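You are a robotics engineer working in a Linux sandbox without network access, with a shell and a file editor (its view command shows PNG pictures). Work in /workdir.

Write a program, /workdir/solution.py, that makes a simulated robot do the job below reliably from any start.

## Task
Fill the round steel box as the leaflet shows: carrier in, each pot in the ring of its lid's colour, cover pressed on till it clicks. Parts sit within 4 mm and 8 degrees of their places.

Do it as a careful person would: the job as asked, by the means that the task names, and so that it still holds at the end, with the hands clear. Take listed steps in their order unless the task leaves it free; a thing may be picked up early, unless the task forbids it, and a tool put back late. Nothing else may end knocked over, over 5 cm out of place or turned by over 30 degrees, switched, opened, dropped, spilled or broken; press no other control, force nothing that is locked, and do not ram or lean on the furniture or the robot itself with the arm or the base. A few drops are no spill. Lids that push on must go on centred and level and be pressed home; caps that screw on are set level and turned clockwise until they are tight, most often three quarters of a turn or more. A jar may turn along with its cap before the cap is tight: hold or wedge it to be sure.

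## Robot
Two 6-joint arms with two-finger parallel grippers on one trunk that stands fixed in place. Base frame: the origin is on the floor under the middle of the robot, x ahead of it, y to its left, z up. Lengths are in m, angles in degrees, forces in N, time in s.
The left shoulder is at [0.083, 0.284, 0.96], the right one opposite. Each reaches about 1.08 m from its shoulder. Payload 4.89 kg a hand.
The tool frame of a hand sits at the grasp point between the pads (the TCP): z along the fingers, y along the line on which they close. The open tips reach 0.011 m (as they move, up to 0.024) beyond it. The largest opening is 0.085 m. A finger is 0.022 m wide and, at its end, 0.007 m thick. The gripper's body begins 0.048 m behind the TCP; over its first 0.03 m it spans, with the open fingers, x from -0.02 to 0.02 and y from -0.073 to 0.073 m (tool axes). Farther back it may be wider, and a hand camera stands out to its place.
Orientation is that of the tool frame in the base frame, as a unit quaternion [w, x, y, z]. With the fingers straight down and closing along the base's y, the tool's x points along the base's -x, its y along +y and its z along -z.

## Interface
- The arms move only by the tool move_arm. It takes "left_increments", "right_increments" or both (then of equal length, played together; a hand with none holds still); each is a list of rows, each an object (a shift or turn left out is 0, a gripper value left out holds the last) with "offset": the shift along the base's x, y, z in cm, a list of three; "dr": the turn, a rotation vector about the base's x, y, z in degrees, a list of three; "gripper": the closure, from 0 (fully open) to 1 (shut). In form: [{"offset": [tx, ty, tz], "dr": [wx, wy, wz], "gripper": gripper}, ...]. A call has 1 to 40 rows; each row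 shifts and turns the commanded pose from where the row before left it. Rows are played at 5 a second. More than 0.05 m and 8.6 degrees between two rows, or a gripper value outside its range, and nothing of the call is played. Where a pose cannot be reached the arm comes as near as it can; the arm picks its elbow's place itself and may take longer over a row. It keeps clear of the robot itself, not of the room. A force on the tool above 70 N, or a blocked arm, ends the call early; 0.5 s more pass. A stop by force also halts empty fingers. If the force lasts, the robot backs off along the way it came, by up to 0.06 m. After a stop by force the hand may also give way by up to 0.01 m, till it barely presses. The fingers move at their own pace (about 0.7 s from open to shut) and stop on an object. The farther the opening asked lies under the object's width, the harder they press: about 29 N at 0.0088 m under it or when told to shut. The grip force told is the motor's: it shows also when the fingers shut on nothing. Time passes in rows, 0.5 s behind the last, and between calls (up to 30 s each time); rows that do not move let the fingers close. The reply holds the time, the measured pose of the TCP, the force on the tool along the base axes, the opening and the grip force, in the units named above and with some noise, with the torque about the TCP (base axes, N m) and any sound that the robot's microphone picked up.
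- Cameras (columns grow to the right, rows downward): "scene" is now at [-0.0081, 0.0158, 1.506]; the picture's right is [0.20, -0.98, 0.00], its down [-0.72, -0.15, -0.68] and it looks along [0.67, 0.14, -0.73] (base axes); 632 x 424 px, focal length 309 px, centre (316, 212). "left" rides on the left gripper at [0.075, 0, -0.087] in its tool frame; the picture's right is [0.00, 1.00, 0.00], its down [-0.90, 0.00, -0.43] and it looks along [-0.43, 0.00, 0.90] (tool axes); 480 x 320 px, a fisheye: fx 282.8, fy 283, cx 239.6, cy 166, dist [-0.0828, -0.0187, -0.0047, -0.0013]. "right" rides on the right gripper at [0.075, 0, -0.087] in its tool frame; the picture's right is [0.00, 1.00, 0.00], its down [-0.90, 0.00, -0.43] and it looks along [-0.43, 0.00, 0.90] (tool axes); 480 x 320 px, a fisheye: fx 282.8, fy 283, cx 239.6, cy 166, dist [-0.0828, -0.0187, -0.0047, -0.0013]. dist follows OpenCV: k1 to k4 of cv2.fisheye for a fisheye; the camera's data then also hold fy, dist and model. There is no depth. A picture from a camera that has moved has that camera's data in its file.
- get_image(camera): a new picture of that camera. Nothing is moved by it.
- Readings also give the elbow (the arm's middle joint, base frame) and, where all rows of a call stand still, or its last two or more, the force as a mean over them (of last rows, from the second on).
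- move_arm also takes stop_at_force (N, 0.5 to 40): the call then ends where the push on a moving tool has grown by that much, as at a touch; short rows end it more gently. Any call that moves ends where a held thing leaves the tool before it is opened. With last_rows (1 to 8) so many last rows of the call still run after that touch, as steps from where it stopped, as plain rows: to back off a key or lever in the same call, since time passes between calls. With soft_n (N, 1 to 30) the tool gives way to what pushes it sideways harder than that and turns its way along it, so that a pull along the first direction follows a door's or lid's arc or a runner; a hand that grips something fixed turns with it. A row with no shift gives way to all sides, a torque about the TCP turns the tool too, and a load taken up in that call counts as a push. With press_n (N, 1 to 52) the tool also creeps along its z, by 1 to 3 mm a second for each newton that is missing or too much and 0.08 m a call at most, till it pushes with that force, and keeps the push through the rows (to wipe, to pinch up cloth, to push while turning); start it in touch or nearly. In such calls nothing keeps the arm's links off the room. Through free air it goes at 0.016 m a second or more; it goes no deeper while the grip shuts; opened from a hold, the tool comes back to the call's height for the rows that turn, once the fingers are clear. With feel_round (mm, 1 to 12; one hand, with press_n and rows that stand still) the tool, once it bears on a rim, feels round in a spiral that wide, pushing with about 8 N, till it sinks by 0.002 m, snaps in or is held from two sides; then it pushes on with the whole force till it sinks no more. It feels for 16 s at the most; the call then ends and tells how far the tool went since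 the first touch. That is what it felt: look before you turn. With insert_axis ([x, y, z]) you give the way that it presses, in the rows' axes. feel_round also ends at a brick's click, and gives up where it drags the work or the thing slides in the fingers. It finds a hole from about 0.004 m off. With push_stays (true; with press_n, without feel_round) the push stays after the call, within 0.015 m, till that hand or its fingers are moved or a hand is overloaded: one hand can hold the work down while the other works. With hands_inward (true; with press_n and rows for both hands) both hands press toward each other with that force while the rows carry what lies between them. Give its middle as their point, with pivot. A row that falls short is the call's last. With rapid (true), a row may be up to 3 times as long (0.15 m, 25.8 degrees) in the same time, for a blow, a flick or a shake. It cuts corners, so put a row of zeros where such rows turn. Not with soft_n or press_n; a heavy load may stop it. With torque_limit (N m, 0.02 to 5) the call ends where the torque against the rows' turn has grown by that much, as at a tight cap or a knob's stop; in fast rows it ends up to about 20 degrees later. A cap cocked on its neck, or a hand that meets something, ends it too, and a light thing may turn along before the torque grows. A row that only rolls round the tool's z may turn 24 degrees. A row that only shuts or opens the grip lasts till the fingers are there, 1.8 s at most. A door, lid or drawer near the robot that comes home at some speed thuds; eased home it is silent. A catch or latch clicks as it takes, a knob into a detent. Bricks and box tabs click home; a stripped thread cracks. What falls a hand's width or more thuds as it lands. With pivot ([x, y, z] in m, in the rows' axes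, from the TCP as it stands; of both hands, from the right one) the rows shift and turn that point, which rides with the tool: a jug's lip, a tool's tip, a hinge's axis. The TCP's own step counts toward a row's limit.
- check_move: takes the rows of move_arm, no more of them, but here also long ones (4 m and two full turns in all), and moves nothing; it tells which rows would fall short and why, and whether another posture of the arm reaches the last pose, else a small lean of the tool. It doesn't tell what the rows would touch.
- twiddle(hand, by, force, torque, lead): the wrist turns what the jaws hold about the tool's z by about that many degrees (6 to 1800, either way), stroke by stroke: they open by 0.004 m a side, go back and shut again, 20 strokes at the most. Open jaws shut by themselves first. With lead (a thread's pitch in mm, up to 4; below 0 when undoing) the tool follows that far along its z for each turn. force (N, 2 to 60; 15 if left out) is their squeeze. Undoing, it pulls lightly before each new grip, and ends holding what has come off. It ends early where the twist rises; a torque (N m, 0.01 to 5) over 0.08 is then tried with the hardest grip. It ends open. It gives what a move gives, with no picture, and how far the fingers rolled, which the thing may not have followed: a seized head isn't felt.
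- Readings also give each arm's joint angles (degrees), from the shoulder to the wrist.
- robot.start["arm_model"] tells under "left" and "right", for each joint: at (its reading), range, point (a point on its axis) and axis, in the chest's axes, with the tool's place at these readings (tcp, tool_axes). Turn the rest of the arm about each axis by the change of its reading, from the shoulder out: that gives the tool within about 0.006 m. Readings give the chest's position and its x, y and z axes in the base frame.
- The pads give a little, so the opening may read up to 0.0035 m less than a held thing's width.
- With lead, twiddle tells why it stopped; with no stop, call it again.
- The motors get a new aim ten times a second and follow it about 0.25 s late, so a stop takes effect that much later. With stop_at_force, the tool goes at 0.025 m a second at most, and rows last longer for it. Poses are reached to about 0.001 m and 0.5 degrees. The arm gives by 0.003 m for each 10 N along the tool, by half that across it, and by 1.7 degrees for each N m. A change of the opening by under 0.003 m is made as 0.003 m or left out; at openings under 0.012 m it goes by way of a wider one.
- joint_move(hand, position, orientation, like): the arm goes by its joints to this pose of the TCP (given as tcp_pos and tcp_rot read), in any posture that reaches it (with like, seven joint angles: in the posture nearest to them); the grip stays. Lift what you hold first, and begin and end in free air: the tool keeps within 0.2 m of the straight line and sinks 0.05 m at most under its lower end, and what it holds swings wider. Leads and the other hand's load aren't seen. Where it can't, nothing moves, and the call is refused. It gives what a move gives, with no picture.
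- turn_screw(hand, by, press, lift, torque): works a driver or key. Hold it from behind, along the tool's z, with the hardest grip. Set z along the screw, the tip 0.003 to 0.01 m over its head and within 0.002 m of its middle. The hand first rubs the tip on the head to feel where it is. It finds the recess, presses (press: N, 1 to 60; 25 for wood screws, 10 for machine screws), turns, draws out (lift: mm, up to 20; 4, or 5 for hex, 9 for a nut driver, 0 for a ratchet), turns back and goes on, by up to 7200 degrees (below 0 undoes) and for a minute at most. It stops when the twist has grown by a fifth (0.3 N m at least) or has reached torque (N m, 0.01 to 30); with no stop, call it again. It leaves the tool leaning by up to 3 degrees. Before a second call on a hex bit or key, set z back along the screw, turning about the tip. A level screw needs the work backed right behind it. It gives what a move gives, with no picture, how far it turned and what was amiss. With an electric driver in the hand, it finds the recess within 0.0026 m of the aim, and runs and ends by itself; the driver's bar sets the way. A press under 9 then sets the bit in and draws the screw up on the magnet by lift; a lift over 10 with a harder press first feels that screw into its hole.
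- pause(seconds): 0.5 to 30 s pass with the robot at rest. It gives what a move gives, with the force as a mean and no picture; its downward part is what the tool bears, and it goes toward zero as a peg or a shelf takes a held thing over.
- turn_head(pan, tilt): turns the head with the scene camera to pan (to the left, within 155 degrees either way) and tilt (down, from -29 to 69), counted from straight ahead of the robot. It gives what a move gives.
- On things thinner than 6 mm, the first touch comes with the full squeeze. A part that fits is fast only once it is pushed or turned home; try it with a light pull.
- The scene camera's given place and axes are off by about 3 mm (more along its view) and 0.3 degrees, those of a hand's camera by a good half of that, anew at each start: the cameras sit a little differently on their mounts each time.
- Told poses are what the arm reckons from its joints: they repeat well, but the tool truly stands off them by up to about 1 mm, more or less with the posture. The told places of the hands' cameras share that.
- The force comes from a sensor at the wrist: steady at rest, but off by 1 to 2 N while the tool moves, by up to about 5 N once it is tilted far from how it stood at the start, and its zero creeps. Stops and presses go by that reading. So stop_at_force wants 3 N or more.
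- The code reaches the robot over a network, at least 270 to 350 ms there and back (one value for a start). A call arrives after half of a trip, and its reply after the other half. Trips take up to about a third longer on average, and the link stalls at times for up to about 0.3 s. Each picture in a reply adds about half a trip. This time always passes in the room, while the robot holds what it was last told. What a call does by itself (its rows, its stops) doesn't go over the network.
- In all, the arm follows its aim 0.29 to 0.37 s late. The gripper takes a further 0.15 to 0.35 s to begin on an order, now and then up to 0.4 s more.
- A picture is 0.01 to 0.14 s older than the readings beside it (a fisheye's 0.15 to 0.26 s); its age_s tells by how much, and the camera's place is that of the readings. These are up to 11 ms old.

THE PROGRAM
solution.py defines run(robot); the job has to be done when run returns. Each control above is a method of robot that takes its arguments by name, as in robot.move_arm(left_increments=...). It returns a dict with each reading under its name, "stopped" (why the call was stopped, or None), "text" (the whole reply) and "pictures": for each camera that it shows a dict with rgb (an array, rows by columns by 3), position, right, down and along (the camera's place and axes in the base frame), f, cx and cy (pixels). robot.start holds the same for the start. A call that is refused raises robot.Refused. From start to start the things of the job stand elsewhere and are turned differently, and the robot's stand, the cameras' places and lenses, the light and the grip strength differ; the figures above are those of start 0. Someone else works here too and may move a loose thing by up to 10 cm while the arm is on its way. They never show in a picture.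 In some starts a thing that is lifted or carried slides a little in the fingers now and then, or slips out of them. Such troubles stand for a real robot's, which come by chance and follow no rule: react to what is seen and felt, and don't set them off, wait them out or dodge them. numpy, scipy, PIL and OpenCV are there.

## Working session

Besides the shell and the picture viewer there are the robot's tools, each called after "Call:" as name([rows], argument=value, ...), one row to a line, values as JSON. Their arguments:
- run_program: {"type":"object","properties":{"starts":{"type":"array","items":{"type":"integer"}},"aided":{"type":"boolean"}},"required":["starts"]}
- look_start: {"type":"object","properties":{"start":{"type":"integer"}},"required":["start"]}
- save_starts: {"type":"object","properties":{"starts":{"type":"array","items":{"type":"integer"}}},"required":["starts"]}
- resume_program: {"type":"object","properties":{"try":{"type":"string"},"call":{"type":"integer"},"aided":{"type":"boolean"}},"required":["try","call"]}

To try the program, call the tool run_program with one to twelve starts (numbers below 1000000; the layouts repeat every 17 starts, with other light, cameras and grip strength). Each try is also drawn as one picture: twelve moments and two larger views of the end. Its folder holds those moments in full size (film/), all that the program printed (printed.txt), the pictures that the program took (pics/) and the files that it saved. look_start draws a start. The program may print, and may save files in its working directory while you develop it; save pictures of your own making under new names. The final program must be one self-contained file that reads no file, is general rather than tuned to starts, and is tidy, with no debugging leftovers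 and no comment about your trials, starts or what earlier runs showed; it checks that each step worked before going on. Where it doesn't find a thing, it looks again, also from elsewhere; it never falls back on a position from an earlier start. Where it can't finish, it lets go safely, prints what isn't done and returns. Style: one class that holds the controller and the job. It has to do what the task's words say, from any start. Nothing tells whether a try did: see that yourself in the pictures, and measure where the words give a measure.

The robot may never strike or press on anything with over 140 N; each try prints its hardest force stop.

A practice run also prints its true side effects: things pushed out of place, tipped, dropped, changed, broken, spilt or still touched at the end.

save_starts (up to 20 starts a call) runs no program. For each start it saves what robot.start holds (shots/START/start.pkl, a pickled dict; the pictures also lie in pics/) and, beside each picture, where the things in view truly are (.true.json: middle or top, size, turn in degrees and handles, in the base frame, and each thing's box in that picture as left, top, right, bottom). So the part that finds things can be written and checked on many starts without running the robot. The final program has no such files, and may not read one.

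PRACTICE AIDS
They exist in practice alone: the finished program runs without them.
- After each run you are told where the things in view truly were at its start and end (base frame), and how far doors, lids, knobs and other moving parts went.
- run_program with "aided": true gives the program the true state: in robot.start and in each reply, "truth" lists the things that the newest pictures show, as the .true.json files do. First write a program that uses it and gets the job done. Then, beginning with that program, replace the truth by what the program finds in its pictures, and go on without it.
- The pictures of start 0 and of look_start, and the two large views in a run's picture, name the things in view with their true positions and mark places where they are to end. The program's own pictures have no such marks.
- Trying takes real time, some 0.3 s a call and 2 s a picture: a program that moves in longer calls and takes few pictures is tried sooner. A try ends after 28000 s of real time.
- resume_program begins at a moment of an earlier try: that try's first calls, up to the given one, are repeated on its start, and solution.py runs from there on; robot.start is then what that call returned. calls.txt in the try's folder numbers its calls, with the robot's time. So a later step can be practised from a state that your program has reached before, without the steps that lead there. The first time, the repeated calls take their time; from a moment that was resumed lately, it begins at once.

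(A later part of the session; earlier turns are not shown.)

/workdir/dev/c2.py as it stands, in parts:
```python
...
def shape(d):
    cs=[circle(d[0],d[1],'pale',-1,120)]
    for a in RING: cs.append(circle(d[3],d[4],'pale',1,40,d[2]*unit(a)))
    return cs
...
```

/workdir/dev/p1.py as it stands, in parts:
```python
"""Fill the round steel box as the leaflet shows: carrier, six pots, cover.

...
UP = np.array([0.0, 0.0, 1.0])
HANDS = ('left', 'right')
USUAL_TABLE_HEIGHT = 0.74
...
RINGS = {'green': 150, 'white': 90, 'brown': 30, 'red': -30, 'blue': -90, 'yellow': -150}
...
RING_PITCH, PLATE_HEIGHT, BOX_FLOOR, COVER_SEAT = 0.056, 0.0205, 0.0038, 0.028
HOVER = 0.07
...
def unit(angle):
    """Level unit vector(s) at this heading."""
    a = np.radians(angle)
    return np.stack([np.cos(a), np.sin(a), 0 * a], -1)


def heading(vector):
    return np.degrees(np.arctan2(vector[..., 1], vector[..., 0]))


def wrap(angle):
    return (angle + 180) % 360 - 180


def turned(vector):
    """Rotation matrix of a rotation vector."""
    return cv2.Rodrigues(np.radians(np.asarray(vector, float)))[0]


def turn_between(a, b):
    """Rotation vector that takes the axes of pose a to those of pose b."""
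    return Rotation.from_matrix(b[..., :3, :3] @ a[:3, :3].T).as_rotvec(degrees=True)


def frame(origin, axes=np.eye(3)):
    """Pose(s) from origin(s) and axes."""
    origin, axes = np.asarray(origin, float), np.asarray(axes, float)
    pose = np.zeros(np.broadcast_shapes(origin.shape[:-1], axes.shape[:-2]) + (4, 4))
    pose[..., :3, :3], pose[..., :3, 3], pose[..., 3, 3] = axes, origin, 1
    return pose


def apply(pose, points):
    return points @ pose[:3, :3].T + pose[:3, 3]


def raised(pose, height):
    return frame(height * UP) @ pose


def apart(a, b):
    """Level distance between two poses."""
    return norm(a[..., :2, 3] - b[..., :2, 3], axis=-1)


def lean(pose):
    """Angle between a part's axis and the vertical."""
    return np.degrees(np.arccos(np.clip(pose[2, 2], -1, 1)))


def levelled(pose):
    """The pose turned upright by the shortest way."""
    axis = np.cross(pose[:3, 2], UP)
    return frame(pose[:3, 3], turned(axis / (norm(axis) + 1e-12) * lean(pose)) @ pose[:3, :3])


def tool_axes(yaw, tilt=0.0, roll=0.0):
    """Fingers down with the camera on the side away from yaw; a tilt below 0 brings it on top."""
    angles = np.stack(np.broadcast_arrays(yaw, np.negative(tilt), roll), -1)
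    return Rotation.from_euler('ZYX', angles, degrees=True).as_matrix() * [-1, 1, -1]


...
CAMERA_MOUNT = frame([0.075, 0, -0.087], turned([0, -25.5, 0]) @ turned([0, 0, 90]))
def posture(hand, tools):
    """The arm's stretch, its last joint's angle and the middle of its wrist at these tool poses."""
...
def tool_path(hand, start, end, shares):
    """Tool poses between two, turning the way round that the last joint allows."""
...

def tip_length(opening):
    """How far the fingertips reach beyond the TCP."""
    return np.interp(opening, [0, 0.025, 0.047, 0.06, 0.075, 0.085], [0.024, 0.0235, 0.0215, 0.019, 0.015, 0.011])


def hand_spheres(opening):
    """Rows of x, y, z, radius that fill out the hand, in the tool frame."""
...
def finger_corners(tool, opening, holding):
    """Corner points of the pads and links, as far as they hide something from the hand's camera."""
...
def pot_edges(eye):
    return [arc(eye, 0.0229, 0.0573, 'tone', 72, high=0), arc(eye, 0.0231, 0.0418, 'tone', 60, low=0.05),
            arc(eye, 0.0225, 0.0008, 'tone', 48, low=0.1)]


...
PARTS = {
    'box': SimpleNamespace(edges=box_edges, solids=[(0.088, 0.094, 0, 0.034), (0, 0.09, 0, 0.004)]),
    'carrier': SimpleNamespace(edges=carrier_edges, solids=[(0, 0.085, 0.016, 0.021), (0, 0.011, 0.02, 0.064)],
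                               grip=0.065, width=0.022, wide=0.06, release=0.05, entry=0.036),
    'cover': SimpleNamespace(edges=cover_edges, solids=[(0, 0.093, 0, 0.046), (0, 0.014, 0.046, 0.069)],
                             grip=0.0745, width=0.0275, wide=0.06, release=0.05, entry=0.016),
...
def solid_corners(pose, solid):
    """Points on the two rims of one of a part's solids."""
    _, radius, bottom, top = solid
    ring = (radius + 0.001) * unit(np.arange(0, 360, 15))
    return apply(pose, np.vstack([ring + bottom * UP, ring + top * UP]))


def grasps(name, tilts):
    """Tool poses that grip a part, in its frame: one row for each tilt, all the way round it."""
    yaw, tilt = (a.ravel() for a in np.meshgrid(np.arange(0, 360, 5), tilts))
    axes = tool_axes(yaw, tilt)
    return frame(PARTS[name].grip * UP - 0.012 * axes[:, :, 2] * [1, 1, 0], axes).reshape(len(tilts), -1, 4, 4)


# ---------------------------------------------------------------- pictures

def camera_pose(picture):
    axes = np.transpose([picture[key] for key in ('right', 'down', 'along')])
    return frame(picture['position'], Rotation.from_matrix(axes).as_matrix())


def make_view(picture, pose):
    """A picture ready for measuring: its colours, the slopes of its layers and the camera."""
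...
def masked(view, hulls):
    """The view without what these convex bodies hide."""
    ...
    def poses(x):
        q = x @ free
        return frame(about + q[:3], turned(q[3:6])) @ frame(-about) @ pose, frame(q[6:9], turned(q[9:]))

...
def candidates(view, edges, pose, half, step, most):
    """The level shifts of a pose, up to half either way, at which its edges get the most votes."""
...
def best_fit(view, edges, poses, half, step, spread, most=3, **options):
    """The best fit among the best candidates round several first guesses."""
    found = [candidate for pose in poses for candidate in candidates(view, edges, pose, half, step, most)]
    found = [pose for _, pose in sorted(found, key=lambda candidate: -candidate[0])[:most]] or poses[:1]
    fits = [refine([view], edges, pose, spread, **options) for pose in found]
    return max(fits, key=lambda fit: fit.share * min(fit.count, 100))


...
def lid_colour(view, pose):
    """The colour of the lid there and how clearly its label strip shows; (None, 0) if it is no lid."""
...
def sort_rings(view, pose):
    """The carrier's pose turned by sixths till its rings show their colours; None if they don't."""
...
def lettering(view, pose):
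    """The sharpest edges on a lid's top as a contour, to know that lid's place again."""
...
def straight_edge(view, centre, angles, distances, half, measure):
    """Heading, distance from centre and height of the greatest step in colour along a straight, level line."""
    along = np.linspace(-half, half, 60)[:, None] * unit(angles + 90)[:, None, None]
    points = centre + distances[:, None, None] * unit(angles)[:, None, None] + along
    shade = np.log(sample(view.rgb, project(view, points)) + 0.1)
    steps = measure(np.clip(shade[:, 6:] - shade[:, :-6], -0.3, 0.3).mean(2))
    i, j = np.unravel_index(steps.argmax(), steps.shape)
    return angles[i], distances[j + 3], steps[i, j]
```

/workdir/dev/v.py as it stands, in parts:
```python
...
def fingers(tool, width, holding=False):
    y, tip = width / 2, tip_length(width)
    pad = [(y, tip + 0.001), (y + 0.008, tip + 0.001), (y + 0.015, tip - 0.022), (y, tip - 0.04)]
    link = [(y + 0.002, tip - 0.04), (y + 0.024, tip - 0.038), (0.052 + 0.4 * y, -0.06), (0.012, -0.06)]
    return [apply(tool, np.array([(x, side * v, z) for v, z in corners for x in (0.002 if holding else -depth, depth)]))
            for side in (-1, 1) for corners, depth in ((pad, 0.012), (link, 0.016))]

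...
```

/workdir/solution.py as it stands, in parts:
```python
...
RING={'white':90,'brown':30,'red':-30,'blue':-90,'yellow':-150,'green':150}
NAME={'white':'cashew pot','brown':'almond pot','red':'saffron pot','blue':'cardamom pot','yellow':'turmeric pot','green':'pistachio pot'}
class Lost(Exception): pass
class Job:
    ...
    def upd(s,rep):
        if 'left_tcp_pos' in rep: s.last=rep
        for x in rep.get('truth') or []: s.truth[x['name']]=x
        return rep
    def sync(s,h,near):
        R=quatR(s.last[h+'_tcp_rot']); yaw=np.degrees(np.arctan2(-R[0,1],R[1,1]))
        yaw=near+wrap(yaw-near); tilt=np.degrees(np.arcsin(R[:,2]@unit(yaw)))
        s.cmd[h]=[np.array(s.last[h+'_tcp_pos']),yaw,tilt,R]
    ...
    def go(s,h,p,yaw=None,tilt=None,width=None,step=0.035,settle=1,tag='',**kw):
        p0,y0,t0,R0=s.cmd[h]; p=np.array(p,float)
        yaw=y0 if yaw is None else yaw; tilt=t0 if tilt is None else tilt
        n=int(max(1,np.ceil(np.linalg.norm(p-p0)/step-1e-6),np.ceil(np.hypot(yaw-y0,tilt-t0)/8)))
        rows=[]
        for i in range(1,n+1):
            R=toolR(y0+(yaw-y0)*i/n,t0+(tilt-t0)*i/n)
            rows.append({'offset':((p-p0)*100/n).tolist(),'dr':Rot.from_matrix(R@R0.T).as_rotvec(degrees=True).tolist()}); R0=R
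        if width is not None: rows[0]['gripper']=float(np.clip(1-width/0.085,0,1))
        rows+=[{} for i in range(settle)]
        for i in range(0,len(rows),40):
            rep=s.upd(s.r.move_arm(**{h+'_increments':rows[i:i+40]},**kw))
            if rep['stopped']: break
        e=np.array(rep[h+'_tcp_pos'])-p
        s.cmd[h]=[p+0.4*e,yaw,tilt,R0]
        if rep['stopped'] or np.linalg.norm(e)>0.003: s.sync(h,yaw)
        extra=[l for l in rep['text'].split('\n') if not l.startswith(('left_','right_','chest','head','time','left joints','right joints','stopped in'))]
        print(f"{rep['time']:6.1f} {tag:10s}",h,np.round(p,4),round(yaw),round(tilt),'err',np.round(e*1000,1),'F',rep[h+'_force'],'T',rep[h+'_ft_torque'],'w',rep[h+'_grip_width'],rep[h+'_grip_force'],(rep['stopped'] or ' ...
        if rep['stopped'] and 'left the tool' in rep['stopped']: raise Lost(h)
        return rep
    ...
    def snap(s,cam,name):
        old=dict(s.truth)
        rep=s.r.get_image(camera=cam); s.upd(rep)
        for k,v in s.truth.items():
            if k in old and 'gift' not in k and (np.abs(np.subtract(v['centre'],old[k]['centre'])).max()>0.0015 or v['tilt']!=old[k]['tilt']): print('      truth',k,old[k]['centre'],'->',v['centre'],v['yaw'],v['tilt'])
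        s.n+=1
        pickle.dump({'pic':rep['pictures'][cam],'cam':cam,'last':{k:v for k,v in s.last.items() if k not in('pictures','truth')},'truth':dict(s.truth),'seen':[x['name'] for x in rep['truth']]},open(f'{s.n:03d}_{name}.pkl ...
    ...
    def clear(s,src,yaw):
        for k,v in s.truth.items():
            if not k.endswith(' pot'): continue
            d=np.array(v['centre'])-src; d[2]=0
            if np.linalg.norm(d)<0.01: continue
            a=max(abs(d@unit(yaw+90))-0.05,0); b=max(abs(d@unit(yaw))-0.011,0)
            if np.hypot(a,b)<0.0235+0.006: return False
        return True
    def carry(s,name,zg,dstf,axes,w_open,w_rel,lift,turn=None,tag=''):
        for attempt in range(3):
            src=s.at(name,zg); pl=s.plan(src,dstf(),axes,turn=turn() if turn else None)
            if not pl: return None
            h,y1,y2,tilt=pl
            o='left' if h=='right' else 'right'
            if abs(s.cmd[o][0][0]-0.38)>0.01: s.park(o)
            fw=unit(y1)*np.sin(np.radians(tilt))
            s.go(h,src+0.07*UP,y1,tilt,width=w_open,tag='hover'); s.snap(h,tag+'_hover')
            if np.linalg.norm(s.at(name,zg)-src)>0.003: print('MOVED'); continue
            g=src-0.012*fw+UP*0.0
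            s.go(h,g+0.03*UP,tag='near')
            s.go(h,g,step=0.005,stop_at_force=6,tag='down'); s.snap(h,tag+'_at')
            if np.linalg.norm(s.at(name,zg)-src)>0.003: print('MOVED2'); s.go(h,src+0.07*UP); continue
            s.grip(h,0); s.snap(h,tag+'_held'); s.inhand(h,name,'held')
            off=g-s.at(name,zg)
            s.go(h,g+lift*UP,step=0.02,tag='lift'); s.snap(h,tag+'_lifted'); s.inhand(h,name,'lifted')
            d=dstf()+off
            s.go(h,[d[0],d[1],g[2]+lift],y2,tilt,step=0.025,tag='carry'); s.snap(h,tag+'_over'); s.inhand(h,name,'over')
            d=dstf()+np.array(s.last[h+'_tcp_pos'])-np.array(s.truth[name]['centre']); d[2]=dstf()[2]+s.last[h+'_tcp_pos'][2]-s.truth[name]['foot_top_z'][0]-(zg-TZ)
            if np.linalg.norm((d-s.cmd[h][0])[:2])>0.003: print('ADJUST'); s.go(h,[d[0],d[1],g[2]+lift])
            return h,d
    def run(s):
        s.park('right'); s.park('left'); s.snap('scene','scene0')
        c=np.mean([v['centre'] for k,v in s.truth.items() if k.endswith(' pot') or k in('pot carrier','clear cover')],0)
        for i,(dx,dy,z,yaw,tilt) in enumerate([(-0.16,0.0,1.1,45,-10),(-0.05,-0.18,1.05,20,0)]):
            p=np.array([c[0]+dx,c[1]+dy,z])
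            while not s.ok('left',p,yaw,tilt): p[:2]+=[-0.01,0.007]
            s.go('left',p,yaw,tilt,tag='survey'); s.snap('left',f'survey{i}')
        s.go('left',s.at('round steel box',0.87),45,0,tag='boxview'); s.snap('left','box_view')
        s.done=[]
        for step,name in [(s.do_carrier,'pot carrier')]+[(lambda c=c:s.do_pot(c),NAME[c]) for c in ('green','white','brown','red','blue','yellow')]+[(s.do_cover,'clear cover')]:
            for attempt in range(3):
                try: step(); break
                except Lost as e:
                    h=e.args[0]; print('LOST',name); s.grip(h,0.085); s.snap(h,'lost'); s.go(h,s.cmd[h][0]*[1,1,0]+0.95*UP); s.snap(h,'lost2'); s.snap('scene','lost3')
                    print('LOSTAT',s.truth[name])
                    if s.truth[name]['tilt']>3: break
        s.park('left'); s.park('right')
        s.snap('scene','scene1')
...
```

```bash
cd /workdir && sed -i 's/-0.3, 0.3).mean(2))/-0.7, 0.7).mean(2))/' dev/p1.py && cat > dev/p2.py <<'E'


# ---------------------------------------------------------------- the job

class SpiceBoxJob:
    """Finds the parts, fits them one by one and checks the box after each."""

    def __init__(self, robot):
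        self.robot = robot
        self.readings = robot.start
        self.aim = {hand: self.tool(hand) for hand in HANDS}
        self.camera_shift = {hand: (camera_pose(robot.start['pictures'][hand]) - self.tool(hand) @ CAMERA_MOUNT)[:3, 3]
                             for hand in HANDS}
        self.mounts = {}       # how each calibrated camera sits off its nominal place
        self.hand = 'left'     # the working hand; the other one is parked
        self.table = USUAL_TABLE_HEIGHT
        self.back = 0.0        # heading toward the leaflet
        self.depths = None     # the table's front edge and the leaflet's foot, along that heading
        self.parts = {}        # poses as last seen
        self.vacated = []      # places on the table from which a part was taken
        self.held = None
        self.clicked = False
        self.done = []

    # ------------------------------------------------------------ controller

    def tool(self, hand):
        w, x, y, z = self.readings[hand + '_tcp_rot']
        return frame(self.readings[hand + '_tcp_pos'], Rotation.from_quat([x, y, z, w]).as_matrix())

    def opening(self):
        return self.readings[self.hand + '_grip_width']

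    def play(self, rows, **options):
        """Play rows on the working hand; tells whether they were stopped."""
        for first in range(0, len(rows), 40):
            self.readings = self.robot.move_arm(**{self.hand + '_increments': rows[first:first + 40]}, **options)
            self.clicked |= any(sound in str(self.readings.get('heard')) for sound in ('snap', 'click'))
            if self.readings['stopped']:
                self.aim[self.hand] = self.tool(self.hand)
                return True
        return False

    def move(self, target, step=0.035, opening=None, stop_at=None):
        """Go straight to a tool pose; with stop_at, tell whether that force ended the move."""
        start = self.aim[self.hand]
        path = tool_path(self.hand, start, target, np.linspace(0, 1, 13))
        turn = sum(norm(turn_between(a, b)) for a, b in zip(path, path[1:]))
        count = int(max(norm((target - start)[:3, 3]) / step, turn / 7.5)) + 1
        path = tool_path(self.hand, start, target, np.linspace(0, 1, count + 1))
        rows = [{'offset': (100 * (b - a)[:3, 3]).tolist(), 'dr': turn_between(a, b).tolist()}
                for a, b in zip(path, path[1:])] + [{}]
        if opening is not None:
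            rows[0]['gripper'] = 1 - opening / 0.085
        stopped = self.play(rows, **({'stop_at_force': stop_at} if stop_at else {}))
        reached = self.tool(self.hand)
        error = (reached - target)[:3, 3]
        if not stopped and (stop_at or norm(error) < 0.003):
            self.aim[self.hand] = target if stop_at else frame(0.4 * error) @ target
        else:
            self.aim[self.hand] = reached
        if self.held and self.opening() < PARTS[self.held.name].width - 0.008:
            name, self.held = self.held.name, None
            self.parts[name] = frame(np.append(reached[:2, 3], self.table))
            self.find(name, after=self.withdraw)
            raise RuntimeError(f'{name} slipped out of the fingers')
        if not stop_at and (stopped or norm(error) > 0.02):
            raise RuntimeError('the arm did not get where it was sent')
        return stopped

    def grip(self, opening):
        self.play([{'gripper': 1 - opening / 0.085}])

    def withdraw(self):
        """Rise till the fingers are over everything."""
        aim = self.aim[self.hand]
        rise = max(self.table + 0.125, self.clear_height(aim, aim, 0.07) + 0.04) - aim[2, 3]
        if rise > 0:
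            self.move(frame(rise * way_out(aim)) @ aim, step=0.02)

    def park(self):
        self.withdraw()
        self.move(parking_pose(self.hand), opening=0.085)

    def travel(self, hand, target, opening):
        """Bring an empty hand to a pose in free air, by a detour if the straight way is not free."""
        if hand != self.hand:
            self.park()
            self.hand = hand
        start, parked = self.aim[hand], parking_pose(hand)
        if not self.way_is_free(hand, start, target):
            middle = tool_path(hand, start, target, [0.5])[0]
            detours = [raised(tool_path(hand, middle, parked, [share])[0], 0.04) for share in (0, 0.25, 0.5, 0.75)]
            self.move(next((pose for pose in detours if self.way_is_free(hand, start, pose)
                            and self.way_is_free(hand, pose, target)), parked))
        self.move(target, opening=opening)

    # ------------------------------------------------------------ room for the hand

    def clearance(self, hand, tools, opening, parts):
        """The least gap between the hand at these poses and the table, the leaflet or these parts."""
        spheres = hand_spheres(opening)
        centres = spheres[:, :3] @ np.swapaxes(tools[..., :3, :3], -1, -2) + tools[..., None, :3, 3]
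        centres = np.concatenate([centres, posture(hand, tools).wrist[..., None, :]], -2)
        gaps = centres[..., 2] - self.table
        if self.depths:
            leaflet = self.depths[1] + np.minimum(0.35 * gaps, 0.1)
            gaps = np.minimum(gaps, leaflet - centres @ unit(self.back))
        for name, pose in parts.items():
            local = apply(inv(pose), centres)
            r, z = norm(local[..., :2], axis=-1), local[..., 2]
            for inner, outer, bottom, top in PARTS[name].solids:
                gaps = np.minimum(gaps, np.hypot(r - np.clip(r, inner, outer), z - np.clip(z, bottom, top)))
        return (gaps - np.append(spheres[:, 3], 0.065)).min(-1)

    def way_is_free(self, hand, start, end, without=None):
        path = tool_path(hand, start, end, np.linspace(0.05, 0.95, 19))
        parts = {name: pose for name, pose in self.parts.items() if name != without}
        return posture(hand, path).reachable.all() and self.clearance(hand, path, 0.07, parts).min() > 0.005

    def clear_height(self, start, end, radius, without=None):
        """The height of the highest part within radius of the way between two poses."""
        way = np.linspace(start[:2, 3], end[:2, 3], 40)
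        corners = [solid_corners(pose, solid) for name, pose in self.parts.items() if name != without
                   for solid in PARTS[name].solids if norm(way - pose[:2, 3], axis=1).min() < radius + solid[1] + 0.02]
        return max([self.table] + [points[:, 2].max() for points in corners])

    # ------------------------------------------------------------ looking

    def look(self):
        """A view from the working hand's camera."""
        picture = self.robot.get_image(camera=self.hand)['pictures'][self.hand]
        camera = frame(-self.camera_shift[self.hand]) @ camera_pose(picture)
        view = make_view(picture, camera @ self.mounts.get(self.hand, np.eye(4)))
        view.tool = camera @ inv(CAMERA_MOUNT)
        return masked(view, finger_corners(view.tool, self.opening(), bool(self.held)))

    def gaze(self, point, distance, turn=0, tilt=-10):
        """Look at a point from that distance, with the hand turned and tilted about as asked."""
        turns, tilts = (a.ravel() for a in np.meshgrid(np.arange(0, 360, 10), np.arange(-50, 31, 10)))
        axes = tool_axes(self.back + turns, tilts)
        tools = frame(point - axes @ apply(CAMERA_MOUNT, distance * UP), axes)
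        costs = np.abs(tilts - tilt) + 0.3 * np.abs(wrap(turns - turn))
        for hand in sorted(HANDS, key=lambda hand: hand != self.hand):
            fine = posture(hand, tools).reachable & (self.clearance(hand, tools, 0.085, self.parts) > 0.02)
            if fine.any():
                self.travel(hand, tools[fine][costs[fine].argmin()], 0.085)
                return self.look()
        raise RuntimeError('no camera gets there')

    def gaze_at(self, name, distance=0.22, **how):
        return self.gaze(apply(self.parts[name], 0.025 * UP), distance, **how)

    def unhidden(self, name, view):
        """The view without what the other parts hide of the box or the carrier."""
        if name not in ('box', 'carrier'):
            return view
        hulls = [solid_corners(pose, PARTS[other].solids[0]) for other, pose in self.parts.items() if other in RINGS]
        if 'carrier' in self.parts and name == 'box':
            hulls += [solid_corners(self.parts['carrier'], solid) for solid in PARTS['carrier'].solids]
        return masked(view, hulls)

    def rests_level(self, pose):
        return lean(pose) < 0.01 and pose[2, 3] < self.table + BOX_FLOOR + 1e-4

    def confirm(self, name, view, least=0.6):
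        """Fit a part where it is thought to be, and keep the fit if it is good."""
        pose = self.parts[name]
        turn = 3 if name == 'carrier' else 0
        spread = [0.005, 0.005, 0, 0, 0, turn] if self.rests_level(pose) else [0.005, 0.005, 0.005, 3, 3, turn]
        fit = refine([self.unhidden(name, view)], PARTS[name].edges, pose, spread)
        good = fit.share > least and fit.count > 25 and (name not in RINGS or lean(pose) > 45
                                                        or lid_colour(view, fit.pose)[0] == name)
        if good:
            self.parts[name] = fit.pose
        return good

    def note_pots(self, view, centre, half):
        """Note the pots that stand on the table within half of centre; gives their colours."""
        best = {}
        for _, guess in candidates(view, pot_edges, frame(np.append(centre[:2], self.table)), half, 0.002, 20):
            fit = refine([view], pot_edges, guess, [0.005, 0.005], (3, 2, 2))
            name, clarity = lid_colour(view, fit.pose) if fit.share > 0.5 else (None, 0)
            if name and name not in self.done and clarity * fit.share > best.get(name, (0,))[0]:
                best[name] = clarity * fit.share, fit.pose
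        self.parts.update({name: pose for name, (_, pose) in best.items()})
        return list(best)

    def spot(self, name, view, centre, half, least):
        """Search a view for a part within half of centre, and note its pose."""
        if name in RINGS:
            return name in self.note_pots(view, centre, half)
        edges, turns = PARTS[name].edges, range(0, 60, 10) if name == 'carrier' else [0]
        guesses = [frame(np.append(centre[:2], self.table), turned([0, 0, turn])) for turn in turns]
        spread = [0.01, 0.01, 0, 0, 0, 10 * (name == 'carrier')]
        reaches = (10, 7, 5, 3, 2, 2) if norm(view.pose[:3, 3] - centre) < 0.4 else (3, 2, 2)
        fit = best_fit(view, edges, guesses, half, 0.003, spread, reaches=reaches)
        if name == 'carrier' and view.fisheye is not None:
            pose = sort_rings(view, fit.pose)
            if pose is None:
                return False
            fit = refine([view], edges, pose, spread)
        if fit.share > least and fit.count > 60:
            self.parts[name] = fit.pose
            return True
        return False

    def lookouts(self, name):
        """Points to search from, with the hand's turn: the part's last place, then all along the table."""
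        if name in self.parts:
            yield from ((self.parts[name][:3, 3].copy(), turn) for turn in (0, 90))
        side = self.parts['box'][:3, 3] @ unit(self.back + 90) if 'box' in self.parts else 0.0
        for depth, turn in ((self.depths[0] + 0.11, 0), (self.depths[1] - 0.1, 0), (self.depths[0] + 0.16, -90)):
            for shift in (0.16, -0.16, -0.4):
                yield depth * unit(self.back) + (side + shift) * unit(self.back + 90) + self.table * UP, turn

    def find(self, name, after=None):
        """Search for a part from one place after another, and make sure of it from close by."""
        if after:
            after()
        for point, turn in self.lookouts(name):
            try:
                if (self.spot(name, self.gaze(point, 0.32, turn), point, 0.24, 0.55)
                        and self.spot(name, self.gaze_at(name), self.parts[name][:3, 3], 0.04, 0.65)):
                    return
            except RuntimeError:
                continue
        raise RuntimeError(f'{name} was not found')

    def scan_room(self):
        """Find the box, the carrier, the cover, the leaflet and the table's edge with the head."""
        pan, tilt = self.readings['head pan, tilt']
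        for turn in (0, 25, -25, 55, -55):
            if turn:
                self.readings = self.robot.turn_head(pan=pan + turn, tilt=tilt)
            picture = self.robot.get_image(camera='scene')['pictures']['scene']
            view = make_view(picture, camera_pose(picture))
            eye, along = view.pose[:3, 3], view.pose[:3, 2]
            for self.table in USUAL_TABLE_HEIGHT + np.array([0, -0.04, 0.04, -0.08, 0.08]):
                centre = eye + along * (self.table - eye[2]) / along[2]
                self.parts.clear()
                if self.spot('carrier', view, centre, 0.45, 0.5):
                    rest = masked(view, [solid_corners(self.parts['carrier'], (0, 0.1, 0, 0.03))])
                    if self.spot('box', rest, centre, 0.45, 0.6):
                        self.spot('cover', rest, centre, 0.45, 0.5)
                        return self.take_bearings(view)
        raise RuntimeError('the box and the carrier were not found')

    def take_bearings(self, view):
        """The leaflet's foot tells the back of the table; its front edge gives the exact heading."""
        box = self.parts['box'][:3, 3]
        back, to_leaflet, _ = straight_edge(view, box, np.arange(-180, 180, 2), np.arange(0.1, 0.26, 0.002), 0.12,
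                                            lambda step: step[..., 2])
        front, to_edge, _ = straight_edge(view, box, back + np.arange(174, 186.1, 0.5), np.arange(0.12, 0.5, 0.002),
                                          0.3, lambda step: norm(step, axis=-1))
        self.back = wrap(front + 180)
        self.depths = box @ unit(self.back) - to_edge, box @ unit(self.back) + to_leaflet

    def calibrate(self, hand, name):
        """Learn how a camera sits on its hand from several views of one part; the first gives the table's height."""
        first = not self.mounts
        for _ in range(3):
            views = []
            for turn, tilt in ((0, 0), (90, 0), (180, -30), (-90, 0)):
                if hand != self.hand:
                    self.travel(hand, parking_pose(hand), 0.085)
                view = self.gaze_at(name, 0.21, turn=turn, tilt=tilt)
                before = self.parts[name]
                if not self.spot(name, self.unhidden(name, view), before[:3, 3], 0.05, 0.3):
                    self.find(name)
                elif self.hand == hand:
                    views = [] if apart(before, self.parts[name]) > 0.015 else views
                    views.append(self.unhidden(name, view))
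            if len(views) < 3:
                continue
            spread = [0.01, 0.01, 0.02 * first, 0, 0, 3 * (name == 'carrier')] + [0.003] * 3 + [0.05] * 3
            fit = refine(views, PARTS[name].edges, self.parts[name], spread, (12, 9, 7, 5, 3, 2, 2))
            if fit.share > 0.75:
                self.mounts[hand] = fit.mount
                self.table = fit.pose[2, 3]
                self.parts[name] = fit.pose
                for pose in self.parts.values() if first else ():
                    pose[2, 3] = self.table
                return
        raise RuntimeError(f'the {hand} camera could not be calibrated')

    def inspect(self):
        """Look into the box and note which parts are in their places."""
        view = self.gaze_at('box', 0.24, tilt=-20)
        if not self.confirm('box', view):
            old = self.parts['box']
            self.find('box')
            for name in self.done:
                self.parts[name] = frame((self.parts['box'] - old)[:3, 3]) @ self.parts[name]
            view = self.gaze_at('box', 0.24, tilt=-20)
        self.done = []
        if apart(self.parts['carrier'], self.parts['box']) > 0.01 or not self.confirm('carrier', view, 0.45):
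            return
        if not self.in_place('carrier', 0.0032) and not any(self.in_place(name, 0.006) for name in RINGS):
            return
        self.done.append('carrier')
        for name in RINGS:
            if self.in_place(name, 0.006) and self.confirm(name, view, 0.4) and self.in_place(name, 0.004):
                self.done.append(name)

    # ------------------------------------------------------------ planning

    def place_of(self, name):
        """The pose in which a part is to end."""
        if name in RINGS:
            return self.parts['carrier'] @ frame(RING_PITCH * unit(RINGS[name]))
        height = BOX_FLOOR if name == 'carrier' else COVER_SEAT
        return frame(self.parts['box'][:3, 3] + height * UP, turned([0, 0, self.back - RINGS['white']]))

    def in_place(self, name, within):
        if name not in self.parts:
            return False
        pose, place = self.parts[name], self.place_of(name)
        straight = name != 'carrier' or abs(turn_between(place, pose)[2]) < 3
        return straight and lean(pose) < 3 and norm((pose - place)[:3, 3]) < within

    def grasp_costs(self, hand, name, pose, local, opening):
        """How awkward each grasp is with the part at this pose; infinite where it can't be done."""
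        tools = pose @ local
        parts = {other: at for other, at in self.parts.items() if other != name}
        parts.update({} if name in RINGS else {name: pose})
        above = [frame(rise * way_out(tools)) @ tools for rise in (0, 0.015, 0.035, HOVER + 0.015)]
        gap = np.min([self.clearance(hand, poses, opening, parts) for poses in above]
                     + [self.clearance(hand, tools, PARTS[name].width, {**parts, name: raised(pose, -1)})], 0)
        arm = posture(hand, tools)
        fine = arm.reachable & posture(hand, above[-1]).reachable & (gap > 0.001)
        costs = (np.degrees(np.arccos(np.clip(-tools[..., 2, 2], -1, 1))) + 2500 * np.maximum(0.008 - gap, 0)
                 + 0.06 * np.abs(wrap(arm.yaw - self.back)))
        return np.where(fine, costs, np.inf), arm.yaw

    def plan_to(self, name, goal, tilts):
        """The easiest way for one hand to take a part and put it at goal; None if there is none."""
        part, pose, local = PARTS[name], self.parts[name], grasps(name, tilts)
        options = []
        for hand in HANDS:
            pick, pick_yaw = self.grasp_costs(hand, name, pose, local, part.wide)
            place, place_yaw = self.grasp_costs(hand, name, goal, local, part.release)
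            if hand == self.hand and apart(self.aim[hand], pose) < 0.04:
                turns = norm(turn_between(self.aim[hand], (pose @ local).reshape(-1, 4, 4)), axis=1)
                pick -= 6 * (turns.reshape(pick.shape) < 6)
            costs = pick[:, :, None] + place[:, None] + 0.05 * np.abs(pick_yaw[:, :, None] - place_yaw[:, None])
            costs += 15 * (hand != self.hand) + 15 * (hand not in self.mounts)
            if name == 'carrier':
                costs += np.where(np.eye(local.shape[1]), 0, np.inf)
            for tilt, i, j in np.transpose(np.unravel_index(np.argsort(costs, None)[:400], costs.shape)):
                if np.isfinite(costs[tilt, i, j]):
                    options.append((costs[tilt, i, j], hand, pose @ local[tilt, i], goal @ local[tilt, j]))
        height = self.clear_height(pose, goal, part.solids[0][1], name) + 0.02
        for _, hand, pick, place in sorted(options, key=lambda option: option[0]):
            over = raised(place, height - goal[2, 3])
            lifted = frame((over[2, 3] - pick[2, 3]) * way_out(pick)) @ pick
            if self.way_is_free(hand, lifted, over, name):
                return SimpleNamespace(hand=hand, pick=pick, lifted=lifted, over=over, place=place, goal=goal, aside=False)
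        return None

    def free_places(self, name):
        """Places on the table that parts have left and that are free now, the roomiest first."""
        def room(place):
            others = [apart(place, pose) - PARTS[other].solids[0][1] for other, pose in self.parts.items() if other != name]
            depth = place[:3, 3] @ unit(self.back)
            return min(others + [depth - self.depths[0], self.depths[1] - depth]) - PARTS[name].solids[0][1]

        return sorted((place for place in self.vacated if room(place) > 0.005), key=room, reverse=True)

    def plan(self, name):
        """A way to the part's place, or else to a free place on the table from which to go on."""
        upright = lean(self.parts[name]) < 25
        tilts = np.arange(-45, 21, 5) if upright else np.arange(-70, 71, 5)
        plan = self.plan_to(name, self.place_of(name), tilts) if upright else None
        for place in [] if plan else self.free_places(name):
            plan = self.plan_to(name, place, tilts) if not upright or apart(place, self.parts[name]) > 0.03 else None
            if plan:
                plan.aside = True
                break
        if not plan:
            raise RuntimeError(f'no hand can take {name} where it is')
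        return plan

    # ------------------------------------------------------------ handling

    def approach(self, name):
        """Hover over a part until a fresh look and the plan for it agree."""
        seen = False
        for _ in range(8):
            if name not in self.parts:
                self.find(name)
            plan = self.plan(name)
            if plan.hand not in self.mounts:
                self.calibrate(plan.hand, 'box')
                continue
            hover, aim = frame(HOVER * way_out(plan.pick)) @ plan.pick, self.aim[plan.hand]
            if seen and norm((hover - aim)[:3, 3]) < 0.02 and norm(turn_between(aim, hover)) < 12:
                return plan
            self.travel(plan.hand, hover, PARTS[name].wide)
            view = self.look()
            centre = self.parts[name][:3, 3]
            seen = name in self.note_pots(view, centre, 0.13) or self.confirm(name, view, 0.7)
            if not seen and not self.spot(name, view, centre, 0.12, 0.7):
                self.find(name)
        raise RuntimeError(f'{name} could not be approached')

    def take(self, name, plan):
        """Go down round a part, see that it is still there, grip it and note how it lies in the fingers."""
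        part, planned = PARTS[name], self.parts[name]
        self.move(frame(0.035 * way_out(plan.pick)) @ plan.pick, opening=part.wide)
        if self.move(plan.pick, step=0.004, stop_at=5):
            raise RuntimeError(f'the fingers met something on the way to {name}')
        if not self.confirm(name, self.look(), 0.5) or apart(planned, self.parts[name]) > 0.004:
            raise RuntimeError(f'{name} is not between the fingers')
        self.grip(0)
        if abs(self.opening() - part.width) > 0.004:
            self.grip(part.wide)
            raise RuntimeError(f'{name} was not gripped as meant')
        self.held = SimpleNamespace(name=name, edges=part.edges)
        view = self.look()
        pose = refine([view], part.edges, self.parts[name], [0.003, 0.003, 0, 0, 0, name == 'carrier']).pose
        if name in RINGS and lean(pose) < 45:
            letters = lettering(view, pose)
            self.held.edges = lambda eye: pot_edges(eye) + [letters]
        self.held.pose = inv(view.tool) @ pose
        self.held.share = refine([view], self.held.edges, pose, [0.001] * 3).share
        if self.rests_level(pose) and apart(pose, self.parts['box']) > 0.1:
            self.vacated.append(pose)

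    def check_hold(self, view):
        """Measure anew how the held part lies in the fingers, for it may have slid."""
        held = self.held
        expected, pivot = view.tool @ held.pose, PARTS[held.name].grip - 0.01
        tilt, turn = (0.05, 0.5) if held.name in RINGS else (1, held.name == 'carrier')
        fit = refine([view], held.edges, expected, [0.003] * 3 + [tilt, tilt, turn], pivot=pivot)
        if fit.share < 0.88 * held.share:
            guesses = [raised(expected, -drop) for drop in np.arange(-0.006, 0.022, 0.003)]
            slid = best_fit(view, held.edges, guesses, 0.007, 0.0007, [0.003] * 3 + [tilt, tilt, turn], pivot=pivot)
            swung = refine([view], held.edges, slid.pose, [0.003] * 3 + [3, 3, turn], (9, 7, 5, 3, 2, 2), pivot)
            fit = max([fit, slid] + [swung] * int(swung.share > slid.share + 0.08), key=lambda fit: fit.share)
        if fit.share < 0.6 * held.share:
            raise RuntimeError(f'it is not clear how {held.name} lies in the fingers')
        held.pose = inv(view.tool) @ fit.pose
        self.parts[held.name] = fit.pose

    def line_up(self, name):
        """Look at the held part and its place; gives the tool pose that puts the one on the other."""
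        view = self.look()
        self.check_hold(view)
        if name == 'carrier':
            fit = refine([self.unhidden('box', view)], box_edges, self.parts['box'], [0.0003, 0.0003], (3, 2))
            there = fit.count < 12 or fit.share > 0.3
        else:
            there = (name in RINGS and self.confirm('carrier', view, 0.5)) or self.confirm('box', view, 0.4)
        if not there:
            raise RuntimeError('the box is not where it was')
        goal = self.place_of(name)
        if name != 'carrier':
            goal = frame(goal[:3, 3], levelled(self.parts[name])[:3, :3])
        lag = (view.tool - self.aim[self.hand])[:3, 3]
        return frame(-lag) @ goal @ inv(self.held.pose)

    def insert(self, name):
        """Lower the held part into its place, lining it up anew wherever it meets something early."""
        entry = PARTS[name].entry
        target = self.line_up(name)
        for _ in range(5):
            above = raised(target, max(entry, (self.aim[self.hand] - target)[2, 3]))
            if apart(above, self.aim[self.hand]) > 0.0015:
                self.move(above, step=0.01)
            self.move(raised(target, entry), step=0.005, stop_at=5)
            target, before = self.line_up(name), target
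            if norm((target - before)[:3, 3]) > 0.002:
                continue
            self.move(raised(target, entry))
            if not self.move(raised(target, 0.004), step=0.002, stop_at=4):
                self.move(raised(target, -0.005), step=0.001, stop_at=4)
            if abs((self.tool(self.hand) - target)[2, 3] - 0.001) < 0.0025:
                return
            self.check_hold(self.look())
            if self.in_place(name, 0.0045):
                return
            self.move(raised(self.aim[self.hand], 0.008), step=0.004)
            target = self.line_up(name)
        raise RuntimeError(f'{name} does not go into its place')

    def press_home(self):
        """Press the held cover straight down till it clicks."""
        self.clicked = False
        for force in (20, 32):
            start = self.aim[self.hand]
            if not self.move(raised(start, -0.024), step=0.001, stop_at=force):
                self.move(start, step=0.005, stop_at=40)
            if self.clicked:
                return
        raise RuntimeError('the cover does not click')

    def set_down(self, target):
        """Lower the held part till it stands, and let go."""
        name = self.held.name
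        if not self.move(raised(target, 0.014), step=0.004, stop_at=4):
            self.move(raised(target, -0.012), step=0.0012, stop_at=4)
        self.parts[name] = self.tool(self.hand) @ self.held.pose
        self.let_go()

    def let_go(self):
        name, self.held = self.held.name, None
        self.grip(PARTS[name].release)
        self.withdraw()

    def fit_part(self, name):
        """One try at bringing a part to its place."""
        plan = self.approach(name)
        start = self.parts[name]
        self.take(name, plan)
        try:
            self.move(plan.lifted, step=0.02)
            self.move(plan.over, step=0.025)
            if plan.aside:
                self.set_down(plan.place)
                self.parts[name] = plan.goal
                return
            self.insert(name)
            if name == 'cover':
                self.press_home()
            self.parts[name] = self.place_of(name)
            self.let_go()
        finally:
            if self.held:
                self.move(raised(self.aim[self.hand], max(0, (plan.over - self.aim[self.hand])[2, 3])), step=0.01)
                self.move(plan.lifted, step=0.025)
                self.set_down(plan.pick)
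                self.parts[name] = start

    def cover_is_on(self):
        if not self.clicked or not self.in_place('cover', 0.01):
            return False
        return self.confirm('cover', self.gaze_at('box', 0.25, tilt=-20), 0.45) and self.in_place('cover', 0.004)

    def next_part(self, tries):
        """The first part that is not in yet and may go in now; one that gave trouble waits for the others."""
        if 'carrier' not in self.done:
            waiting = ['carrier']
        else:
            waiting = [name for name in RINGS if name not in self.done] or ['cover']
        waiting = [name for name in waiting if name not in self.done and tries[name] < 8]
        return min(waiting, key=lambda name: tries[name] // 4, default=None)

    def work(self):
        for self.hand in reversed(HANDS):
            self.park()
        self.scan_room()
        self.calibrate('left', 'carrier')
        for point, turn in list(self.lookouts(None))[:2]:
            self.note_pots(self.gaze(point, 0.32, turn), point, 0.26)
        self.find('box')
        tries = dict.fromkeys(PARTS, 0)
        while name := self.next_part(tries):
            tries[name] += 1
            try:
                self.fit_part(name)
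            except RuntimeError as trouble:
                print(f'Trouble: {trouble}.')
                self.withdraw()
            if name == 'cover' and self.cover_is_on():
                self.done.append(name)
            else:
                self.inspect()

    def run(self):
        for step in (self.work, self.park):
            try:
                step()
            except (RuntimeError, self.robot.Refused) as trouble:
                print(f'Stopped: {trouble}.')
        missing = [name for name in ('carrier', *RINGS, 'cover') if name not in self.done]
        print(f'Not done: {", ".join(missing)}.' if missing else 'The box is filled and its cover is on.')


def run(robot):
    SpiceBoxJob(robot).run()
E
python - <<'E'
s=open('/workdir/dev/p1.py').read()
s=s.replace('''def tip_length(opening):''','''def parking_pose(hand):
    return frame([0.38, 0.42 if hand == 'left' else -0.42, 1.05], tool_axes(0))


def way_out(tools):
    """The steepest way up on which the open fingers pass a part; it rises by 1."""
    across = tools[..., :3, 1]
    way = UP - across[..., 2:] * across
    return way / np.maximum(way[..., 2:], 0.5)


def tip_length(opening):''')
open('/workdir/dev/p1.py','w').write(s)
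E
cat > dev/tail.py <<'E'


# ======== dev harness
import pickle as _pk, time as _time, traceback as _tb
np.set_printoptions(precision=4, suppress=True, linewidth=200)
_out = print
def _log(*a): open('log.txt', 'a').write(' '.join(map(str, a)) + '\n')
def print(*a): _log('PRINT', *a); _out(*a)
_S = SimpleNamespace(truth={}, n=0, depth=0, job=None, fits=[])
_NAME = {'white': 'cashew pot', 'brown': 'almond pot', 'red': 'saffron pot', 'blue': 'cardamom pot', 'yellow': 'turmeric pot', 'green': 'pistachio pot', 'box': 'round steel box', 'carrier': 'pot carrier', 'cover': 'clear cover'}
_H = {'box': 0.017, 'carrier': 0.032, 'cover': 0.0345}
class _Proxy:
    def __init__(s, r): s.r = r; s.start = r.start; s.Refused = r.Refused
    def __getattr__(s, k):
        def f(**kw):
            rep = getattr(s.r, k)(**kw); j = _S.job
            for x in rep.get('truth') or []:
                o = _S.truth.get(x['name'])
                if o and x['name'] in _NAME.values() and not (j.held and _NAME[j.held.name] == x['name']) and (np.abs(np.subtract(x['centre'], o['centre'])).max() > 0.0021 or abs(x['tilt'] - o['tilt']) > 1):
                    _log('  ' * _S.depth, 'TRUTH', x['name'], o['centre'], '->', x['centre'], x['yaw'], x['tilt'])
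                _S.truth[x['name']] = x
            if k == 'move_arm':
                h = j.hand
                _log('  ' * _S.depth, f"{rep['time']:.1f}", h[0], len(kw[h + '_increments']), kw.get('stop_at_force', ''), rep[h + '_tcp_pos'], 'F', rep[h + '_force'], 'w', rep[h + '_grip_width'], (rep['stopped'] or '')[:75], rep.get('heard') or '', 'SHORT' if 'reach' in rep['text'] else '')
            if k == 'get_image': _S.n += 1; _S.pic = rep['pictures'][kw['camera']]
            return rep
        return f
def _err(j, name):
    if name not in j.parts or _NAME[name] not in _S.truth: return ''
    t = _S.truth[_NAME[name]]; p = j.parts[name]
    return f"err {np.round((apply(p, _H.get(name, 0.029) * UP) - t['centre']) * 1000, 1)} lean {lean(p):.1f}/{t['tilt']}"
def _wrap(k):
    f = getattr(SpiceBoxJob, k)
    def g(j, *a, **kw):
        names = [x for x in a if isinstance(x, str)]
        if k == 'check_hold': names = [j.held.name]
        short = k in ('confirm', 'check_hold', 'look', 'spot', 'note_pots', 'plan')
        if not short: _log('  ' * _S.depth, '>', k, *names)
        _S.depth += 1; _S.fits = []; t0 = _time.process_time()
        try: r = f(j, *a, **kw)
        except Exception as e:
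            _S.depth -= 1; _log('  ' * _S.depth, '!', k, *names, repr(e), _S.fits[-3:]); raise
        _S.depth -= 1
        if k == 'look':
            _pk.dump({'pic': _S.pic, 'pose': r.pose, 'tool': r.tool, 'clear': r.clear > 0, 'truth': dict(_S.truth), 'parts': dict(j.parts), 'table': j.table, 'done': list(j.done), 'held': j.held and j.held.name, 'back': j.back, 'depths': j.depths}, open(f'v{_S.n:03d}.pkl', 'wb'))
            _log('  ' * _S.depth, 'look', _S.n)
        elif k == 'plan':
            e = lambda T: np.round(Rotation.from_matrix(T[:3, :3] * [-1, 1, -1]).as_euler('ZYX', degrees=True) * [1, -1, 1]).astype(int)
            _log('  ' * _S.depth, 'plan', *names, r.hand, e(r.pick), e(r.place), 'ASIDE' * r.aside, f'{_time.process_time() - t0:.1f}s')
        elif k == 'calibrate': _log('  ' * _S.depth, 'CAL', j.mounts[a[0]][:3, 3] * 1000, round(j.table, 4), _S.fits[-1:], _err(j, a[1]), j.back, j.depths)
        elif k == 'inspect': _log('  ' * _S.depth, 'DONE', j.done)
        elif short: _log('  ' * _S.depth, k, *names, r, _S.fits[-3:] if k != 'note_pots' else '', _err(j, names[0]) if names else '', f'{_time.process_time() - t0:.1f}s')
        return r
    setattr(SpiceBoxJob, k, g)
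for _k in 'look confirm check_hold spot note_pots plan find calibrate inspect approach take insert press_home set_down let_go fit_part cover_is_on scan_room'.split(): _wrap(_k)
_refine = refine
def refine(*a, **kw):
    r = _refine(*a, **kw); _S.fits.append((round(float(r.share), 2), r.count)); return r
def run(robot):
    j = _S.job = SpiceBoxJob(_Proxy(robot))
    if 'HOOK' in globals(): HOOK(j)
    try: j.run()
    except Exception: _log(_tb.format_exc()); raise
E
cat > dev/build.sh <<'E'
#!/bin/bash
cd /workdir; cat dev/p1.py dev/p2.py > dev/main.py; cat dev/main.py dev/tail.py "$@" > solution.py; python -c "import solution"
E
chmod +x dev/build.sh; dev/build.sh; wc dev/main.py
```

```text
 1046  6360 53249 dev/main.py
```

Call:
run_program(starts=[8], aided=true)

```text
start 8: the program ran to its end; ended at 690 s after 379 calls; force stops 0; side effects: none; picture: runs/009_start8/film.png
truly, at the start (base frame, m): round steel box middle [0.787, 0.2, 0.757], turned -45.0 degrees; pot carrier middle [0.623, 0.351, 0.772], turned -25.0 degrees; almond pot middle [0.882, -0.146, 0.769], turned 35.0 degrees; cashew pot middle [0.474, 0.264, 0.769], turned -163.0 degrees; pistachio pot middle [0.699, -0.005, 0.769], turned 124.0 degrees; turmeric pot middle [0.618, 0.123, 0.769], turned -69.0 degrees; cardamom pot middle [0.818, -0.103, 0.769], turned -100.0 degrees; saffron pot middle [0.751, -0.053, 0.769], turned -34.0 degrees; clear cover middle [0.935, 0.047, 0.774], turned -47.0 degrees; red gift box left front ear middle [1.01, -0.297, 0.741], turned to -0.0 degrees (shut 90.0, open 0.0); red gift box left inner wall middle [1.012, -0.173, 0.741], turned to 0.0 degrees (shut 90.0, open 0.0)
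truly, at the end (base frame, m): round steel box middle [0.787, 0.2, 0.757], turned -45.0 degrees; pot carrier middle [0.788, 0.2, 0.776], turned -45.0 degrees; almond pot middle [0.882, -0.146, 0.769], turned 35.0 degrees; cashew pot middle [0.474, 0.264, 0.769], turned -163.0 degrees; pistachio pot middle [0.699, -0.005, 0.769], turned 124.0 degrees; turmeric pot middle [0.618, 0.123, 0.769], turned -69.0 degrees; cardamom pot middle [0.748, 0.161, 0.773], turned -73.0 degrees; saffron pot middle [0.751, -0.053, 0.769], turned -34.0 degrees; clear cover middle [0.935, 0.047, 0.774], turned -47.0 degrees
truly, parts that move: red gift box left front ear turns from 90 (shut) to 0 (open) degrees: -0 at the start, -0 to -0 on the way, -0 at the end; red gift box left inner wall turns from 90 (shut) to 0 (open) degrees: 0 at the start, 0 to 0 on the way, 0 at the end; red gift box left wall top turns from 90 (shut) to 0 (open) degrees: 0 at the start, 0 to 0 on the way, 0 at the end; red gift box left outer wall turns from 90 (shut) to 0 (open) degrees: -0 at the start, -0 to -0 on the way, -0 at the end; red gift box left back ear turns from 90 (shut) to 0 (open) degrees: 0 at the start, 0 to 0 on the way, 0 at the end; red gift box front wall turns from 90 (shut) to 0 (open) degrees: 0 at the start, 0 to 0 on the way, 0 at the end
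Trouble: green is not between the fingers.
Trouble: green is not between the fingers.
Trouble: green is not between the fingers.
Trouble: green is not between the fingers.
Trouble: white is not between the fingers.
Trouble: white is not between the fingers.
Trouble: white is not between the fingers.
Trouble: white is not between the fingers.
Trouble: brown is not between the fingers.
Trouble: brown is not between the fingers.
Trouble: brown is not between the fingers.
Trouble: brown is not between the fingers.
Trouble: red is not between the fingers.
Trouble: red is not between the fingers.
Trouble: red is not between the fingers.
Trouble: red is not between the fingers.
Trouble: yellow is not between the fingers.
Trouble: yellow is not between the fingers.
Trouble: yellow is not between the fingers.
Trouble: yellow is not between the fingers.
Trouble: green is not between the fingers.
Trouble: green is not between the fingers.
Trouble: green is not between the fingers.
Trouble: green is not between the fingers.
Trouble: white is not between the fingers.
Trouble: white is not between the fingers.
Trouble: white is not between the fingers.
Trouble: white is not between the fingers.
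Trouble: brown is not between the fingers.
Trouble: brown is not between the fingers.
Trouble: brown is not between the fingers.
Trouble: brown is not between the fingers.
Trouble: red is not between the fingers.
Trouble: red is not between the fingers.
Trouble: red is not between the fingers.
Trouble: red is not between the fingers.
Trouble: yellow is not between the fingers.
Trouble: yellow is not between the fingers.
Trouble: yellow is not between the fingers.
Trouble: yellow is not between the fingers.
Not done: green, white, brown, red, yellow, cover.
```

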